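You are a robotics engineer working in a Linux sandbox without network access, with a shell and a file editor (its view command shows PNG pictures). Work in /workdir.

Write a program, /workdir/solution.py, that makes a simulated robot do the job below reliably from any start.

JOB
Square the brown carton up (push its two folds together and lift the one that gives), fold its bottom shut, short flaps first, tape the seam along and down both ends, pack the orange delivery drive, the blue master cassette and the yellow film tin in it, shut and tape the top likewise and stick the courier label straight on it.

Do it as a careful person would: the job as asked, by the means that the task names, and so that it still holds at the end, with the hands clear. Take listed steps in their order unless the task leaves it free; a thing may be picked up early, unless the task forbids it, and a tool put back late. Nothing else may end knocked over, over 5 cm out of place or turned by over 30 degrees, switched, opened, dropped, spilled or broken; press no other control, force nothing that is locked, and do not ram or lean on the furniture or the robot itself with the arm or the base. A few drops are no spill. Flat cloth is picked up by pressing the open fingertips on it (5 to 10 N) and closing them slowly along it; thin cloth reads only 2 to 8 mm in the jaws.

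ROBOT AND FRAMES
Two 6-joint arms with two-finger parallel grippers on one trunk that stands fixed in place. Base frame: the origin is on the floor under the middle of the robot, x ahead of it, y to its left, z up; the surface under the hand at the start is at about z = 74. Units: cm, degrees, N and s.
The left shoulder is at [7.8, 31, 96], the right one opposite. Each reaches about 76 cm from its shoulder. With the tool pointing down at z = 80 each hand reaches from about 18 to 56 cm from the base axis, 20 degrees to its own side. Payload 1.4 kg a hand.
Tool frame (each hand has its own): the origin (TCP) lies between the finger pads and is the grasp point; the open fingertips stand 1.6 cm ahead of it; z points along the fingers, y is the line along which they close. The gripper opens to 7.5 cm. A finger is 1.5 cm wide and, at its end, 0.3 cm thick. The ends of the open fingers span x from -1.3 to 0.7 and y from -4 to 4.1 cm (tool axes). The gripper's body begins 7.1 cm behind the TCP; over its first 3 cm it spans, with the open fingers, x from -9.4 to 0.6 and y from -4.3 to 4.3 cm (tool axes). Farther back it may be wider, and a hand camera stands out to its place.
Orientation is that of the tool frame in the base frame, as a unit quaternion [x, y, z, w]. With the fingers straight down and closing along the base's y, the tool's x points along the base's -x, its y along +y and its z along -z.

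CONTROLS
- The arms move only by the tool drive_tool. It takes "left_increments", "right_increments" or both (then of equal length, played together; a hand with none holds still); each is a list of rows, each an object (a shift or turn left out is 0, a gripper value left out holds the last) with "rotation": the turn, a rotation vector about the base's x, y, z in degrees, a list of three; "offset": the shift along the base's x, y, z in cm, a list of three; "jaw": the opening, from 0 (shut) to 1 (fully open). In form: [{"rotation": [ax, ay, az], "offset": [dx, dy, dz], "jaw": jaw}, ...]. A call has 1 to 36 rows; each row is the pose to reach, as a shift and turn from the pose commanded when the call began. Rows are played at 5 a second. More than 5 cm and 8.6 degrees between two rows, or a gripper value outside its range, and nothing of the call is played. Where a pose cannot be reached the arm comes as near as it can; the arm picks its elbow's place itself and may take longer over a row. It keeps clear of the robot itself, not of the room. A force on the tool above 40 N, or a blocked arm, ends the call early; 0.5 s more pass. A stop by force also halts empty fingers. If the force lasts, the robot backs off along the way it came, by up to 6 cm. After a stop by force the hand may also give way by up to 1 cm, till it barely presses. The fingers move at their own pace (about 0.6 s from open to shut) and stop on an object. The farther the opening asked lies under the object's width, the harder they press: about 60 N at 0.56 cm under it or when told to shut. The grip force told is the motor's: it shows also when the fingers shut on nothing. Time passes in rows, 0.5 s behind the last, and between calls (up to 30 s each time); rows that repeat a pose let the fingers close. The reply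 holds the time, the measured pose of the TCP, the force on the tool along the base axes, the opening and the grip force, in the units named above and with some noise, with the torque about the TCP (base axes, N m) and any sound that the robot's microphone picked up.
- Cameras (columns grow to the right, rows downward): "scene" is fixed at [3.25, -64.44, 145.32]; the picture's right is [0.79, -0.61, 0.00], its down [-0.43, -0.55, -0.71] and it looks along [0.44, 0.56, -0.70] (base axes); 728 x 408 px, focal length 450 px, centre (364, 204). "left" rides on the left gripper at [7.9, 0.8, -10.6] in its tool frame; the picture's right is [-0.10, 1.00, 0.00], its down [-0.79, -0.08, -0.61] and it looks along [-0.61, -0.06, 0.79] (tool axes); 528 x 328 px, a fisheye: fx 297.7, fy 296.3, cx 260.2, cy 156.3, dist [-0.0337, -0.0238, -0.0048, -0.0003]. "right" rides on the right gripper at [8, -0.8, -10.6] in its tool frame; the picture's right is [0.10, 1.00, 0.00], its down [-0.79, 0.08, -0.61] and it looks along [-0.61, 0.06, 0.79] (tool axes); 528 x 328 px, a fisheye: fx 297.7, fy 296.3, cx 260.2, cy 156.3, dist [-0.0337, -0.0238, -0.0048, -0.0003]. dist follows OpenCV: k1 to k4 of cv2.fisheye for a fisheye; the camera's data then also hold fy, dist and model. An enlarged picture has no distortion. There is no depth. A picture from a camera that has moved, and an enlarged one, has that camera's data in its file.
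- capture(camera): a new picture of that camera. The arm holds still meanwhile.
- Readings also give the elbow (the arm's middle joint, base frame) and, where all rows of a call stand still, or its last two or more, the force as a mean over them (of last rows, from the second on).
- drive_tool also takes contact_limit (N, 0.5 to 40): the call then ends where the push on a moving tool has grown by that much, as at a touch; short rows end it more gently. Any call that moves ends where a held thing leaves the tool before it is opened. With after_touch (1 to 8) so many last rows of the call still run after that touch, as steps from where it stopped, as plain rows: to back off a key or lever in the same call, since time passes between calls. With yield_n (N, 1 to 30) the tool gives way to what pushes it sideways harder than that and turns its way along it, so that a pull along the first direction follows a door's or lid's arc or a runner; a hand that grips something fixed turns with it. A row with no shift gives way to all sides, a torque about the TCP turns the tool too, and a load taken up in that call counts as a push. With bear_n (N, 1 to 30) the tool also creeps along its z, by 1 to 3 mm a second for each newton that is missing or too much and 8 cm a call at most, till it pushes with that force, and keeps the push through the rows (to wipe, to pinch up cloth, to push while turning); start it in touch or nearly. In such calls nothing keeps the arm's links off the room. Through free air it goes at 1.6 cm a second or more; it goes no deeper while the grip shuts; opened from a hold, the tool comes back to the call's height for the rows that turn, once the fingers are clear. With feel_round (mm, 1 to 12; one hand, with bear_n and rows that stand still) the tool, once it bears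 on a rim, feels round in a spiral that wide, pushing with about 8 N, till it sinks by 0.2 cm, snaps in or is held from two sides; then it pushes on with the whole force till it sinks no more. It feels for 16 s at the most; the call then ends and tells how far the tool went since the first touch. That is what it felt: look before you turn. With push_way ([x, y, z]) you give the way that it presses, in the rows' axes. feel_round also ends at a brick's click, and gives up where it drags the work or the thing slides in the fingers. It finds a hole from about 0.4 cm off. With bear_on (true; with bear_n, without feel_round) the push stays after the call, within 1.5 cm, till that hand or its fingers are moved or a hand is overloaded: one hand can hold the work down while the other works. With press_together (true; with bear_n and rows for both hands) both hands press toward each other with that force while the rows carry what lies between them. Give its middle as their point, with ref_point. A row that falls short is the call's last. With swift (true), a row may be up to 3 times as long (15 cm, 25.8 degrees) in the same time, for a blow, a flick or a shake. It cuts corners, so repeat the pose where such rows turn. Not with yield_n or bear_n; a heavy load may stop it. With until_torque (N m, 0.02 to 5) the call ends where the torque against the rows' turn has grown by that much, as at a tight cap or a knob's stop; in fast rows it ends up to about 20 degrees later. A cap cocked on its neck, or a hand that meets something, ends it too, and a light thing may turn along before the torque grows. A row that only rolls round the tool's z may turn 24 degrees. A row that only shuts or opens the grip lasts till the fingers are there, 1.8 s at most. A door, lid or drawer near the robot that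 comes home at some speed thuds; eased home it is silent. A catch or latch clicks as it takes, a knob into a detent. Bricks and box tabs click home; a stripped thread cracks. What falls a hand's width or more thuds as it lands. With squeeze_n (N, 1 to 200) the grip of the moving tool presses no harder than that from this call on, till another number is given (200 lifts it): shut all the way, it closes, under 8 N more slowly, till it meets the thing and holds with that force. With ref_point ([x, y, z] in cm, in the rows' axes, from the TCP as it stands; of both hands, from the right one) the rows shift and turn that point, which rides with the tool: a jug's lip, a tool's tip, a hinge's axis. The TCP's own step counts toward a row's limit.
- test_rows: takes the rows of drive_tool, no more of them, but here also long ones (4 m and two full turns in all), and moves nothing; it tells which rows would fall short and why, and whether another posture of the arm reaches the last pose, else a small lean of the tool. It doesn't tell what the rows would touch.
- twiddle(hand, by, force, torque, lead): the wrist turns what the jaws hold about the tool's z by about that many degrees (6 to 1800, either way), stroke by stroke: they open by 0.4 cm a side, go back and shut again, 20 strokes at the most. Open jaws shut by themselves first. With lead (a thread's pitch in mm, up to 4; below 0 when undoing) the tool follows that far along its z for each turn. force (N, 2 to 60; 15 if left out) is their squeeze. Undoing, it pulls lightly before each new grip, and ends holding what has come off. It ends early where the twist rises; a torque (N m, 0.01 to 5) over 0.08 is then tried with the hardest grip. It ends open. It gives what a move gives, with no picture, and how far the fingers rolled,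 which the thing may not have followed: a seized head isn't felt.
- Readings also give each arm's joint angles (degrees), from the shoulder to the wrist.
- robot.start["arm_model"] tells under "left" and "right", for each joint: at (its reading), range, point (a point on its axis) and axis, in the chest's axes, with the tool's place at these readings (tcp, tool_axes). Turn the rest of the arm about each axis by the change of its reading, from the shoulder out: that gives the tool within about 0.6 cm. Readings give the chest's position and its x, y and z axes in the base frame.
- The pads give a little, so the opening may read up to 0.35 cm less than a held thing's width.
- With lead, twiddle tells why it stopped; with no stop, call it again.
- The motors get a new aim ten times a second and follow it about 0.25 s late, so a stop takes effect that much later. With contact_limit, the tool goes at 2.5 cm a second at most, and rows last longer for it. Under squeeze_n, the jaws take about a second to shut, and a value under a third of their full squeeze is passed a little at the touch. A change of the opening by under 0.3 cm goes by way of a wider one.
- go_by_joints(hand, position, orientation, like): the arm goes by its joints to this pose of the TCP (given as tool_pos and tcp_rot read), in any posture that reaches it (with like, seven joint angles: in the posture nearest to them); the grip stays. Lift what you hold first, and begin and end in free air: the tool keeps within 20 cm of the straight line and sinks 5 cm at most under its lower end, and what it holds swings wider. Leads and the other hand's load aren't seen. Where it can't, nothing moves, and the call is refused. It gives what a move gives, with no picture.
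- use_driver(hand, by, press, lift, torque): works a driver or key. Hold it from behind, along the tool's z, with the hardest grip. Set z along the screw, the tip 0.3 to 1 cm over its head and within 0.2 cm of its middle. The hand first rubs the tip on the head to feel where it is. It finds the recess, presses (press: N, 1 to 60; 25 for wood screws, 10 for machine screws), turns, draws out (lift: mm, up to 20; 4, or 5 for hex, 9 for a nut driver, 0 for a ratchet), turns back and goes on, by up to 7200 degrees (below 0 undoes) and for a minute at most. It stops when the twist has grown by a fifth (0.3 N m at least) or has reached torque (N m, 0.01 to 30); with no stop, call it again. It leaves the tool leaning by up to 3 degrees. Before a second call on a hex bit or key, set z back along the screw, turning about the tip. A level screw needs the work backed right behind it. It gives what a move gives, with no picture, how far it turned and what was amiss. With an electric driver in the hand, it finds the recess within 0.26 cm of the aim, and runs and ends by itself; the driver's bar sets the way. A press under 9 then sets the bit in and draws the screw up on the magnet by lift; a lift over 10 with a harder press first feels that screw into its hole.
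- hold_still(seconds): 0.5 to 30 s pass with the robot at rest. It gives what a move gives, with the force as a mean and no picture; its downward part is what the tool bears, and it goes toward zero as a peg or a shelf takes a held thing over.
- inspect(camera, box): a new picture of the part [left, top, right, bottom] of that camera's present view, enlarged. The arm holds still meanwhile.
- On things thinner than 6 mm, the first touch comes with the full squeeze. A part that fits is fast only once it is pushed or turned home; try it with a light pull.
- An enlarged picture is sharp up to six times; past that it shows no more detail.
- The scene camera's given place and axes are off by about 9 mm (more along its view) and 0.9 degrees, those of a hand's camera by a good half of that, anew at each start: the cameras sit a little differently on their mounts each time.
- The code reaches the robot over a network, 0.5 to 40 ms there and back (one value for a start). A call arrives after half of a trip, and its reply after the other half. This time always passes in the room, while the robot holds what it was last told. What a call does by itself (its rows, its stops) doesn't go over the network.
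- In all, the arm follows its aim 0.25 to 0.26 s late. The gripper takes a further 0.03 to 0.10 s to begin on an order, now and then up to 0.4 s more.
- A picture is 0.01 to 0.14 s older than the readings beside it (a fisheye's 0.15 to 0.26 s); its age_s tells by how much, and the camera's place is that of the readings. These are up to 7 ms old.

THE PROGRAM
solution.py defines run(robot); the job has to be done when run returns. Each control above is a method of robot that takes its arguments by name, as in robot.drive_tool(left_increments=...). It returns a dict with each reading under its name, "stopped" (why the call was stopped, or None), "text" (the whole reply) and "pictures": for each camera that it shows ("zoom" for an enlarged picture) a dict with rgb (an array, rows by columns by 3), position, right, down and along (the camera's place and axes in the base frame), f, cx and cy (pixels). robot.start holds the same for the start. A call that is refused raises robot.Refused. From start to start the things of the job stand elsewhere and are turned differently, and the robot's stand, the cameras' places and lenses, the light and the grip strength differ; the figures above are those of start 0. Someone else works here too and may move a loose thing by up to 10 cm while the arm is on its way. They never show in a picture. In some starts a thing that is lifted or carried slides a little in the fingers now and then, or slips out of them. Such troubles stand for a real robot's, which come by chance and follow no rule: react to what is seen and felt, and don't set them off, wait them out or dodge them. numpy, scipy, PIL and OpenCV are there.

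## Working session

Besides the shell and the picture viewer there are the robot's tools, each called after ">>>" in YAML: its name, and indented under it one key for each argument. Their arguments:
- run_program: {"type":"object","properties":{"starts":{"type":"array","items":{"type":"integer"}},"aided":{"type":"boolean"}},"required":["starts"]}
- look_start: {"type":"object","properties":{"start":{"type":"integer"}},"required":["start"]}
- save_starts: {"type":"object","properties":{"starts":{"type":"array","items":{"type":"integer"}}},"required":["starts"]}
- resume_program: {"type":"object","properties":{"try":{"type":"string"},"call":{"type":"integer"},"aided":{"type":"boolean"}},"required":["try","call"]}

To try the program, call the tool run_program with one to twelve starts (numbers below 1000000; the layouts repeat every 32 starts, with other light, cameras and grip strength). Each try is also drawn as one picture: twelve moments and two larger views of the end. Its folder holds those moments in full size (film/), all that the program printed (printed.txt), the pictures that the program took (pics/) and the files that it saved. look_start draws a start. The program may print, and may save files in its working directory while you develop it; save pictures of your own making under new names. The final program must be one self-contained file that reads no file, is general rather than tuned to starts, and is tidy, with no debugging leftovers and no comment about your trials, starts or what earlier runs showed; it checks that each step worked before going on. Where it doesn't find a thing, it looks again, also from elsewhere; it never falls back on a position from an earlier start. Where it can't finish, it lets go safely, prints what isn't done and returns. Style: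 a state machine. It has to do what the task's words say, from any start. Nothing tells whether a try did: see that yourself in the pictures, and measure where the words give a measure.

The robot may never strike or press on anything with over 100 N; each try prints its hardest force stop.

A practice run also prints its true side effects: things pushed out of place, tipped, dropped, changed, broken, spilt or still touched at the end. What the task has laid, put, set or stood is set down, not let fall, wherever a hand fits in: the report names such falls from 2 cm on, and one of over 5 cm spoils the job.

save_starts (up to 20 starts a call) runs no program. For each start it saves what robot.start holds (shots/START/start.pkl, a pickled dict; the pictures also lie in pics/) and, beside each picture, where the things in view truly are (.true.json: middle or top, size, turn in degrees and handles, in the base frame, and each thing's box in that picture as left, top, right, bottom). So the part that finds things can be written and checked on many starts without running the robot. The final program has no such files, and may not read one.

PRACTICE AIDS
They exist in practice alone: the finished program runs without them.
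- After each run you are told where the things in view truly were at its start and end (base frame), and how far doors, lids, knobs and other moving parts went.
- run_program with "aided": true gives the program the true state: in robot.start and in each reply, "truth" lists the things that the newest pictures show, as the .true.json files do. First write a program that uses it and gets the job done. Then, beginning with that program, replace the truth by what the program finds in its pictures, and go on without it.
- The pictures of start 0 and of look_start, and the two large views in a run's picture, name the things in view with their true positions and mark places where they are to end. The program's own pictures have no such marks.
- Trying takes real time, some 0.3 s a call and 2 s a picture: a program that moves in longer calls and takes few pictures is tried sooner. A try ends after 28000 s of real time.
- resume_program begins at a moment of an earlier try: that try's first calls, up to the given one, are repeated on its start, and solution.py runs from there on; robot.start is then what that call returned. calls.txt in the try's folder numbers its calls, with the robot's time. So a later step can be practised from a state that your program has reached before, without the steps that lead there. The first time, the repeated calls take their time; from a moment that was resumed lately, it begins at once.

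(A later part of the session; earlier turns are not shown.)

```bash
cd /workdir && cat src/z_dev.py exp/a2.py tools/build.py
```

```text
# ---------------- development only ----------------
import pickle, os, time, glob
np.set_printoptions(precision=2, suppress=True, linewidth=200)
_LOG = None
def log(*a):
    global _LOG
    if _LOG is None: _LOG = open('log.txt', 'a')
    print(*a, file=_LOG, flush=True)

class Spy:
    """Wraps robot: numbers calls, keeps truth, saves everything."""
    def __init__(self, robot, resume=None):
        self._r = robot; self.Refused = robot.Refused; self.start = dict(robot.start); self.n = 0
        self.T = {}; self.rec = []; self.saved = None
        if resume:
            d = glob.glob('/workdir/runs/%03d_start%s' % (resume[0], resume[2]))[0]; self.n = resume[1]
            self.rec = [r for r in pickle.load(open(d + '/rec.pkl', 'rb')) if r['n'] <= self.n]
            if 'arm_model' not in self.start: self.start['arm_model'] = self.rec[0]['reply']['arm_model']
            for r in self.rec:
                self._truth(r['reply'])
            for r in self.rec[::-1]:
                if 'left_tool_pos' in r['reply']:
                    for k, v in r['reply'].items(): self.start.setdefault(k, v)
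                    break
            self.saved = next((r['state'] for r in self.rec[::-1] if 'state' in r), None); self.exact = 'state' in self.rec[-1]
        else:
            self.rec.append(dict(n=0, name='start', args={}, reply=self._strip(self.start)))
        self._truth(self.start)
    def _strip(self, r):
        r = dict(r); r['pictures'] = {c: {k: v for k, v in p.items() if k != 'rgb'} for c, p in r.get('pictures', {}).items()}
        return r
    def _truth(self, r):
        self.fresh = set()
        for t in r.get('truth', []) or []:
            n = t['name'].replace('brown carton ', '').replace('brown ', ''); self.T[n] = t; self.fresh.add(n)
    def __getattr__(self, name):
        f = getattr(self._r, name)
        def call(**k):
            try: r = f(**k)
            except self.Refused as e:
                self.n += 1; log('REFUSED', name, e); raise
            self.n += 1; self._truth(r)
            self.rec.append(dict(n=self.n, name=name, args=k, reply=self._strip(r)))
            for c, p in r.get('pictures', {}).items():
                os.makedirs('my', exist_ok=True); cv2.imwrite('my/%03d_%s.png' % (self.n, k.get('camera', c)), p['rgb'][:, :, ::-1])
            if r.get('stopped'): log('  #%d stopped: %s' % (self.n, r['stopped']))
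            for line in r['text'].split('\n'):
                if not line.startswith(('t:', 'left_', 'right_', 'chest', 'taken', 'stops so far', 'heard: rip')) and 'joints allow' not in line and 'times; it' not in line and line != r.get('stopped'): log('  #%d' % self.n, line[:200])
            return r
        return call
    def save(self):
        pickle.dump(self.rec, open('rec.pkl', 'wb'))
    def carton(self):
        T = self.T
        def a(n): return ('%d' % T[n]['now'] + ('' if n in self.fresh else '?')) if n in T else '-'
        if 'left wall' not in T: return ''
        try: B, th = true_box(T, self.fresh)
        except Exception: return 'box?'
        return ('box %s y%.0f r%.0f p%.0f th%.0f bot %s top %s' % (','.join('%.1f' % x for x in B.p), heading(B.R[:, 0]) - 90, math.degrees(math.asin(B.R[2, 0])), math.degrees(math.atan2(B.R[2, 1], B.R[2, 2])), th,
            '/'.join(a(w + ' bottom flap') for w in ('left', 'right', 'front', 'back')), '/'.join(a(w + ' top flap') for w in ('left', 'right', 'front', 'back')))).replace('/-', '/0', 2 * ('right top flap' not in T)).replace('/0?', '/0').replace(' 0?', ' 0').replace(' bot 0/0/0/0', '').replace(' top 0/0/0/0', '')

def proj(p,P):
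    d=P-p['position']; z=d@p['along']; return p['cx']+p['f']*(d@p['right'])/z, p['cy']+p['f']*(d@p['down'])/z
def snap(s,c,cm=22):
    sc=s.rec[0]['reply']['pictures']['scene']; c=np.array(c,float)
    w=min(203,cm*sc['f']/((c-sc['position'])@sc['along']))
    u,v=proj(sc,c); u=min(max(u,w*1.78),728-w*1.78); v=min(max(v,w),408-w)
    return s.inspect(camera='scene',box=[int(u-w*1.78),int(v-w),int(u+w*1.78),int(v+w)])

def true_box(T, names=None):
    """Carton frame from truth: x to left wall, y front->back, z to top; origin at centre. Returns pose, shear angle."""
    names = names if names is not None else T
    th = next((T[w]['now'] if w != 'back wall' else 180 - T[w]['now'] for w in ('left wall', 'right wall', 'back wall') if w in names), T['left wall']['now'])
    d = vec(-math.cos(math.radians(th)), math.sin(math.radians(th)), 0); n = vec(d[1], -d[0], 0)
    mid = {'front': -6.5 * d - .175 * Y, 'back': 6.5 * d + .175 * Y, 'left': 10 * X + .175 * n, 'right': -10 * X - .175 * n}
    a, b = [], []
    for k, m in mid.items():
        w = 'carton' if k == 'front' else k + ' wall'
        if w in names: a.append(m); b.append(T[w]['centre'])
        for e, sg in (('top', 1), ('bottom', -1)):
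            f = '%s %s flap' % (k, e)
            if f in names: a.append(m + sg * (4.8 if k in ('front', 'back') else 4.45) * Z); b.append(T[f]['pivot'])
    a, b = np.array(a), np.array(b)
    R = Rotation.align_vectors(b - b.mean(0), a - a.mean(0))[0].as_matrix()
    return Pose(b.mean(0) - R @ a.mean(0), R), th


def f1(v, n=1): return ','.join('%.*f' % (n, x) for x in v)
TRUE_NAME = {'delivery drive': 'orange delivery drive', 'film tin': 'yellow film tin', 'master cassette': 'blue master cassette', 'tape gun': 'red tape gun'}
def true_values(T, fresh, thing, lying=None):
    if thing.name == 'carton':
        try: B, th = true_box(T, fresh); assert len([n for n in fresh if 'flap' in n or 'wall' in n]) > 3
        except Exception: B, th = true_box(T)
        if thing.lying if lying is None else lying: return vec(*(B @ (-6.5 * spoke(180 - th)))[:2], heading(B.R[:, 0]), th)
        return vec(*B.p[:2], heading(B.R[:, 0]), th if B.R[2, 2] > 0 else 180 - th, np.mean([T.get('%s %s flap' % (w, 'top' if B.R[2, 2] > 0 else 'bottom'), {'now': 0})['now'] for w in ('front', 'back')]))
    if thing.name == 'label feeder':
        t = T.setdefault('label0', T['courier label']); return vec(*t['centre'][:2], t['yaw'] + 90)
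    t = T[TRUE_NAME[thing.name]]; p = np.array(t['centre'], float)
    if thing.name == 'tape gun': p = p + turn(Z, t['yaw']) @ vec(3.4, .85, 0)
    return vec(*p[:2], t.get('yaw', 0))

def status(job, tag=''):
    A = job.arms; s = A.robot; t = '#%d t%.0f %s ' % (s.n, A.reading['t'], tag)
    try: B, th = true_box(s.T, s.fresh)
    except Exception: B = Pose()
    if abs(B.R[2, 2]) > 0.97: B = Pose(B.p + 4.98 * Z, turn(Z, wrap(heading(B.R[:, 0]) - 30, 180) + 30))
    for h in HANDS:
        gun = A.load[h][0] > 3; pt = Gun.TAPING_HOLD.inv() @ Gun.ROLLER if gun else TIP; p = B.inv() @ (A.pose(h) @ pt)
        if np.linalg.norm(p) < 25: t += '%s[%s] F%s w%.1f| ' % (h[0].upper(), f1(p), f1(B.R.T @ A.push(h, pt), 1 if gun else 0), A.width(h))
        if gun and 'red tape gun' in s.fresh:
            t += '%s ' % (A.reading.get('heard') or ''); g = s.T['red tape gun']; c = np.array(g['centre']); E = A.pose(h) @ Gun.TAPING_HOLD.inv()
            R = Rotation.align_vectors([unit(c - g['handles'][0])], [E.R @ unit(vec(9.35, 1.75, 0))])[0].as_matrix() @ E.R
            t += 'true %s a%.0f| ' % (f1(B.inv() @ (c + R @ vec(14.1, -5, 0))), heading((-R[2, 0], R[:, 0] @ B.R[:, 0])))
    log(t, s.carton())

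def snapshot(job, state):
    A = job.arms; s, r, mv = A.robot, A.reading, A.__dict__.pop('move', None); A.robot = A.reading = None
    def enc(o):
        if isinstance(o, Pose): return ('Pose', o.__dict__)
        if isinstance(o, Thing): return ('Thing', o.name)
        if isinstance(o, dict): return {k: enc(v) for k, v in o.items()}
        if isinstance(o, (list, tuple)): return [enc(v) for v in o]
        return o
    plain = lambda o: {k: enc(v) for k, v in o.__dict__.items() if not isinstance(v, (Arms, Pilot, Eyes)) and k not in ('robot', 'reading', 'model', 'gaps') and not callable(v)}
    d = dict(state=state, job=plain(job), arms=plain(A), pilot=plain(job.pilot), eyes=plain(job.eyes), bias={h: A.model[h].bias for h in HANDS},
             things={t.name: {k: v for k, v in t.__dict__.items() if k in ('values', 'lying', 'floored', 'short', 'base')} for t in all_things(job)})
    s.rec[-1]['state'] = pickle.dumps(d); A.robot, A.reading = s, r
    if mv: A.move = mv
def all_things(job): return [v for v in job.__dict__.values() if isinstance(v, Thing)] + job.items
def restore(job, saved):
    d = pickle.loads(saved); names = {t.name: t for t in all_things(job)}
    def dec(o):
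        if isinstance(o, tuple) and len(o) == 2 and isinstance(o[0], str): return Pose(**o[1]) if o[0] == 'Pose' else names[o[1]]
        if isinstance(o, dict): return {k: dec(v) for k, v in o.items()}
        if isinstance(o, list): return [dec(v) for v in o]
        return o
    for k, o in (('job', job), ('arms', job.arms), ('pilot', job.pilot), ('eyes', job.eyes)): o.__dict__.update(dec(d[k]))
    for h in HANDS: job.arms.model[h].bias = d['bias'][h]
    for n, v in d['things'].items(): names[n].__dict__.update(v)
    A = job.arms; c = job.carton
    if 'upper' in c.__dict__:
        c.short, u = c.__dict__.pop('upper')
        if not c.lying: c.values = np.r_[c.values[:4], u]
    if not A.robot.exact:
        rec = A.robot.rec
        for r in rec[max(k for k, r in enumerate(rec) if 'state' in r) + 1:]:
            for h in HANDS:
                if h + '_increments' in r['args']:
                    row, y = r['args'][h + '_increments'][-1], r['reply']; A.sent[h] = Pose(A.sent[h].p + row['offset'], from_rotvec(row['rotation']) @ A.sent[h].R)
                    if y['stopped']: A.sent[h] = Pose(y[h + '_tool_pos'], Rotation.from_quat(y[h + '_tcp_rot']).as_matrix())
        for h in HANDS:
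            pt = Gun.TAPING_HOLD.inv() @ Gun.ROLLER if A.load[h][0] > 3 else TIP; P = A.pose(h); A.aim[h] = Pose(P.p, P.R, A.push(h, pt), pt)
    return d['state']

def trace_moves(job, states):
    A = job.arms; inner = A.move
    def move(*a, **k):
        import sys; f = sys._getframe(1).f_code.co_name
        for part in ([[x] for x in a] if f + '+' in states and a else [a]):
            try: inner(*part, **k)
            finally:
                if f in states or f + '+' in states: status(job, f[:5])
    A.move = move

def drive(job, state, until=None):
    """Plain loop over the states, without retries."""
    while state:
        t0 = time.process_time(); name = state.__name__; state = state()
        status(job, '== %s cpu%.0f' % (name, time.process_time() - t0)); snapshot(job, state and state.__name__)
        if not REPLICA: job.arms.robot.save()
        if until and until(job, name): break

_choose = Pilot.choose
def _logged_choose(self, plan, *a, **k):
    import sys; choice, room = _choose(self, plan, *a, **k)
    if room < float(OPT.get('room', 0)): log('  ROOM %.1f' % room, plan.__qualname__.replace('.<locals>', '')[4:], {n: v if isinstance(v, str) else np.round(v).tolist() for n, v in choice.items()})
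    return choice, room
Pilot.choose = _logged_choose
OPT = {}

_way = Pilot.way
def _logged_way(self, hand, *a):
    r = _way(self, hand, *a); self._lacks = getattr(self, '_lacks', {}); self._lacks[id(r[0][0])] = r[1]; return r
Pilot.way = _logged_way
_go = Pilot.go
def _logged_go(self, *a, **k):
    import sys; A = self.arms; own = A.__dict__.get('move'); inner = A.move; who = sys._getframe(1).f_code.co_name
    def move(*steps, **kw):
        (h, p), = steps[0].items(); lack = self._lacks.get(id(p), 0)
        if lack > 3: log('  #%d LACK %.0f' % (A.robot.n, lack), who, h)
        inner(*steps, **kw)
    A.move = move
    try: _go(self, *a, **k)
    finally:
        del A.move; self.__dict__.pop('_lacks', None)
        if own: A.move = own
Pilot.go = _logged_go

def inspect_ends(job):
    """Orthographic pictures of both end walls, saved as ends.png."""
    c = job.carton; lid = job.facing(0, c.lid); out = []
    for end, hand in ((1, 'right'), (-1, 'left')):
        target = lid @ vec(10.35 * end, 0, -5)
        def plan(yaw, pitch):
            axes = lid.R @ turn(Z, yaw) @ turn(Y, -pitch) @ DOWN
            return [{hand: placing(vec(8.0, 0, -10.6) + 25 * turn(Y, -35) @ Z, target, axes)}]
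        job.pilot.park()
        job.pilot.go(job.pilot.steps(plan, job.pilot.solids(), 7.5, yaw=(135, 125, 115, 105) if end > 0 else (0, -15, -30), pitch=(20, 10, 0))[0], {hand: 7.5})
        (v,) = job.eyes.look([hand]); g = slab([10.35 * end], np.arange(-8, 8, .07), np.arange(1.5, -11, -.07))
        im = v.sample(lid @ g.reshape(229, -1, 3).transpose(1, 0, 2)).astype(float)
        out.append(np.clip(im * 150 / np.median(im[60:120, 60:170, 0]), 0, 255)[:, :, ::-1])
    cv2.imwrite('ends.png', np.hstack(out)); job.pilot.park()
# whole job with real vision; logs errors against the truth (if aided)
import functools, builtins
def instrument(job,s):
    E=job.eyes; aided=bool(s.T); inner=E.measure; fit=E.fit; F=[]
    def f(*a): r=fit(*a); F.append(r); return r
    def measure(t,views,*a):
        F.clear(); ok=inner(t,views,*a); sh,v=max(F,key=lambda r:r[0]); e=0*v
        if aided:
            try: e=v-true_values(s.T,s.fresh,t); e[2]=wrap(e[2],180)*(t.name!='film tin')
            except Exception: pass
        if not ok or sh<.5 or (abs(e)>vec(2.5,1.5,5,6,15)[:len(e)]).any(): log('  #%d see %s %s %.2f err %s'%(s.n,t.name.split()[-1],'' if ok else 'NO',sh,f1(e)))
        print(s.n,t.name,'%.2f'%sh,f1(e),file=open('shares.txt','a'))
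        return ok
    E.measure,E.fit=measure,f
    sight=Taper.sight
    def logged(self,*views):
        before=self.lid; sight(self,*views); log('  #%d sight shift %.1f roller'%(s.n,(before.inv()@self.lid.p)[1]),f1(self.roller())); aided and status(job,'  ')
    Taper.sight=logged; check=Taper.check
    Taper.check=staticmethod(lambda u,n,w:(log('  #%d'%s.n,w,''.join('.x'[int(k)] for k in u)),check(u,n,w)))
    globals()['print']=lambda *a,**k: builtins.print(*a,**k) if 'file' in k else (log('!! #%d'%s.n,*a),aided and ':' in str(a[0]) and 'Not done' not in a[0] and status(job,'  '))
    def wrapstate(name):
        g=getattr(job,name)
        @functools.wraps(g)
        def state():
            t0=time.process_time(); nxt=g()
            if aided: status(job,'== %s'%name)
            else: log('#%d t%.0f == %s'%(s.n,job.arms.reading['t'],name))
            snapshot(job,nxt and nxt.__name__); s.save()
            if name=='plan': log('  front %.0f flat'%E.front,f1(job.flat_place.p[:2],0),'tape',f1(job.tape_place.p[:2],0),'%.0f'%heading(job.tape_place.R[:,0]),'pack',f1(job.pack_place.p[:2],0),'%.0f'%heading(job.pack_place.R[:,0]))
            if name=='pack' and aided:
                B,_=true_box(s.T,s.fresh); log('  ',[f1(B.inv()@s.T[TRUE_NAME[t.name]]['centre'])+' t%.0f'%s.T[TRUE_NAME[t.name]]['tilt'] for t in job.items if t not in job.unpacked])
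            if name in OPT.get('v','').split(','): snap(s,job.carton.bounds()[0],18)
            return None if name==OPT.get('u') else nxt
        setattr(job,name,state)
    for n in STATES: 
        if hasattr(job,n): wrapstate(n)
    if 'r' in OPT:
        left=[int(OPT['r'])]; rec=job.recover
        def recover(*a):
            left[0]-=1
            if left[0]<0: snap(s,job.carton.bounds()[0],25); return False
            return rec(*a)
        job.recover=recover
STATES='survey plan clear lay_out square_up stand_up short_flaps long_flaps take_gun tape lay_gun_down turn_over pack take_label stick_label tidy'.split()
def main(s):
    job=Job(s); instrument(job,s); trace_moves(job,OPT.get('t','').split(','))
    if s.saved: name=restore(job,s.saved); job.survey=getattr(job,OPT.get('s') or name)
    job.run(); log('cpu %.0f'%time.process_time())
import sys,glob
# build.py exp/file.py [run call]
src=''.join(open(f).read()+'\n\n' for f in sorted(glob.glob('/workdir/src/*.py')))
OPT={a[1:].split('=')[0]:a.split('=')[1] for a in sys.argv if a[0]=='-'}; sys.argv=[a for a in sys.argv if a[0]!='-']
res=(int(sys.argv[2].split(':')[0]),int(sys.argv[3]),(sys.argv[2]+':*').split(':')[1]) if len(sys.argv)>3 else None
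src+='\nREPLICA=False\nRESUME=%r\nOPT=%r\n'%(res,OPT)+open(sys.argv[1]).read()+'''

def run(robot):
    s = Spy(robot, RESUME)
    try: main(s)
    except Exception:
        import traceback, sys; log('!', repr(sys.exc_info()[1]), ['%s:%d' % (f.name, f.lineno) for f in traceback.extract_tb(sys.exc_info()[2])[2:]])
    finally: s.save()
'''
open('/workdir/solution.py','w').write(src); compile(src,'solution.py','exec')
```

```bash
cd /workdir && cat tools/ed.py tools/play.py tools/logs.sh && cat exp/r1.py && cp -r src old/src_1035 && ls runs | tail -15
```

```text
def sub(f,a,b):
    f=__import__('glob').glob('/workdir/src/%s_*.py'%f)[0] if len(f)==1 else f
    s=open(f).read(); assert s.count(a)==1,(f,a[:60],s.count(a)); open(f,'w').write(s.replace(a,b))
def between(f,a,b,new):
    """replace from the start of a up to (not including) b"""
    f=__import__('glob').glob('/workdir/src/%s_*.py'%f)[0] if len(f)==1 else f
    s=open(f).read(); assert s.count(a)==1,(f,a,s.count(a)); i=s.index(a); j=s.index(b,i+len(a)) if b else len(s); open(f,'w').write(s[:i]+new+s[j:])
exec(open('/workdir/tools/lib.py').read())
class Play:
    """A recorded run: views by call number."""
    def __init__(s,run,st):
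        s.key=(run,st); s.rec=load_rec(s.key); s.start=dict(s.rec[0]['reply']); d=rundir(s.key)
        s.start['pictures']={c:dict(p,rgb=cv2.imread(next(f for f in (d+'/my/000_%s.png'%c,'/workdir/shots/%d/pics/000_%s.png'%(st,c)) if os.path.exists(f)))[:,:,::-1].copy()) for c,p in s.start['pictures'].items()}
        s.job=Job(s); s.E=s.job.eyes; s.A=s.job.arms; s.first=[s.E.view(c,p) for c,p in s.start['pictures'].items()]
        s.shots=[k for k,r in s.rec.items() if r['name'] in('capture','inspect')]; s.at=0
    def view(s,k):
        s.A.reading=next(s.rec[j]['reply'] for j in range(k,-1,-1) if j in s.rec and 'left_tool_pos' in s.rec[j]['reply'])
        return s.E.view(s.rec[k]['args']['camera'],load_pic(s.key,k,s.rec))
    def truth(s,thing,k=9999):
        T=truth_upto(s.rec,k); T['label0']=next(truth_of(r)['courier label'] for r in s.rec.values() if 'courier label' in truth_of(r))
        return true_values(T,set(truth_of(s.rec[k])) if k in s.rec else T,thing)
    def state(s,k):
        s.exact=True; return restore(s.job,next(s.rec[j]['state'] for j in range(k,-1,-1) if j in s.rec and 'state' in s.rec[j]))
    def feed(s):
        def look(cams):
            out=[s.view(k) for k in s.shots[s.at:s.at+len(cams)]]; s.at+=len(cams); return out
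        s.E.look=look; s.job.pilot.go=lambda *a,**k:None
def show(s,parts,txt='',size=200):
    V=s.view; im=V.rgb[:,:,::-1].copy(); im[V.seen==0]//=2; k=size/im.shape[0]; im=cv2.resize(im,None,fx=k,fy=k,interpolation=cv2.INTER_AREA)
    for (_,ch),col in zip(s.patches,((0,255,0),(255,0,255))):
        m=cv2.resize(s.silhouette(parts,ch,s.shift)[0],im.shape[1::-1]); cv2.drawContours(im,cv2.findContours(m,cv2.RETR_LIST,cv2.CHAIN_APPROX_NONE)[0],-1,col,1)
    cv2.putText(im,txt,(2,12),0,.45,(0,255,255)); return im
KEEP=[]; _refine=refine
def refine(sightings,shape,*a,**k):
    r=_refine(sightings,shape,*a,**k); KEEP.append((sightings,shape(r[0]),r[1])); return r
def trace(run,st,a,b,k0=None):
    P=Play(run,st); P.state(k0 or b); P.T={}
    for k in range(a,b+1):
        r=P.rec.get(k)
        if not r or r['name']!='drive_tool': continue
        P.A.reading=r['reply']; P.n=k; P.T=truth_upto(P.rec,k); P.fresh=set(truth_of(r)); y=r['reply']
        print('#%d n%d'%(k,max(len(r['args'].get(h+'_increments',[])) for h in HANDS)),*['%s %s F%s'%(h[0],f1(P.A.tip(h)-74*Z),f1(y[h+'_force'],0)) for h in HANDS],Spy.carton(P),y.get('heard') or '')
def guntrace(run,st,a,b):
    P=Play(run,st); P.state(b)
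    for k in range(a,b+1):
        r=P.rec.get(k)
        if not r or r['name']!='drive_tool' or 'red tape gun' not in truth_of(r): continue
        A=P.A; A.reading=r['reply']; T=truth_upto(P.rec,k); g=T['red tape gun']; c=np.array(g['centre']); E=A.pose('right')@Gun.TAPING_HOLD.inv()
        B,_=true_box(T); B=Pose(B.p+4.98*Z,turn(Z,wrap(heading(B.R[:,0])-30,180)+30)); d=E.R.T@(c-g['handles'][0])
        R=Rotation.align_vectors([unit(c-g['handles'][0])],[E.R@unit(vec(9.35,1.75,0))])[0].as_matrix()@E.R
        print('#%d'%k,'read',f1(B.inv()@(E@Gun.ROLLER)),'true',f1(B.inv()@(c+R@vec(14.1,-5,0))),'handle',f1(E.inv()@g['handles'][0]),'dir %.1f %.1f'%(heading(d)-10.6,heading(d[::2])),'w%.2f'%A.width('right'),'g%.0f'%r['reply']['right_grip_force'],r['reply'].get('heard') or '')
#!/bin/bash
# logs.sh [run] [grep -v pattern]: logs of all starts of a run
cd /workdir; r=${1:-$(ls runs | tail -1 | cut -c1-3)}; date +%H:%M
for d in runs/${r}_*; do echo "--- $d"; grep -v -E "${2:-^$}" $d/log.txt | cut -c1-190; done
def main(s):
    job=Job(s); E=job.eyes; R=s._r; lay=R.lay; m=R.m
    def measure(thing,hands=None): thing.values=true_values(s.T,s.fresh,thing); return True
    E.look=lambda c:[None]; Taper.sight=lambda *a:None; Taper.check=staticmethod(lambda *a:None)
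    def survey(*a):
        for t in all_things(job): measure(t)
        E.front=lay['table'][0]
    sh=R.T0.get('yellow t-shirt',{}).get('centre',[lay['table'][0]+26,56.3])
    def bare(p): return np.min([p[...,0]-lay['table'][0],lay['table'][0]+41-p[...,0],np.maximum(sh[1]-10-p[...,1],sh[0]-14-p[...,0])],0)
    E.measure,E.survey,E.bare_table=measure,survey,bare
    trace_moves(job,OPT.get('t','').split(','))
    def drag(item,way):
        b=m.body(TRUE_NAME[item.name]); R.d.qpos[m.jnt_qposadr[b.jntadr[0]]:][:2]=way[-1][:2]/100; s.hold_still(seconds=.1); measure(item)
    job.drag=drag
    tape=job.tape
    def square_up():
        c=job.carton; R.put(c.frame@Pose(.4*Z,turn(X,90))@Pose(6.5*spoke(132)),48); s.hold_still(seconds=.1); measure(c); E.locate(c); return job.stand_up
    job.square_up=square_up
    def taped():
        for w in('left','right','front','back'):
            j=w+(' top flap' if job.carton.floored else ' bottom flap')
            if w in('front','back'): m.joint(j).range[:]=(1.555,1.575)
        q=R.d.joint('left wall').qpos[0]; m.joint('left wall').range[:]=(q-.01,q+.01)
        return tape()
    job.tape=taped
    def until(job,name):
        if name=='plan': log('  flat',f1(job.flat_place.p[:2]),'tape',f1(job.tape_place.p[:2]),'%.0f'%heading(job.tape_place.R[:,0]),'pack',f1(job.pack_place.p[:2]),'%.0f'%heading(job.pack_place.R[:,0]))
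        if name=='clear': log('  ',[f1(t.values[:2],0) for t in job.items])
        if name=='pack':
            B,_=true_box(s.T); log('  ',[f1(B.inv()@s.T[TRUE_NAME[t.name]]['centre'])+' t%.0f'%s.T[TRUE_NAME[t.name]]['tilt'] for t in job.items if t not in job.unpacked])
        if name in OPT.get('v','').split(','): snap(s,true_box(s.T)[0].p,25)
        return name==OPT.get('u')
    drive(job,job.survey,until); log('! done t%.0f n%d'%(job.arms.reading['t'],s.n))
068_start6
068_start7
068_start9
069_start1
070_start1
071_start0
071_start1
071_start10
071_start3
071_start4
071_start6
071_start7
071_start9
072_start6
073_start9
```

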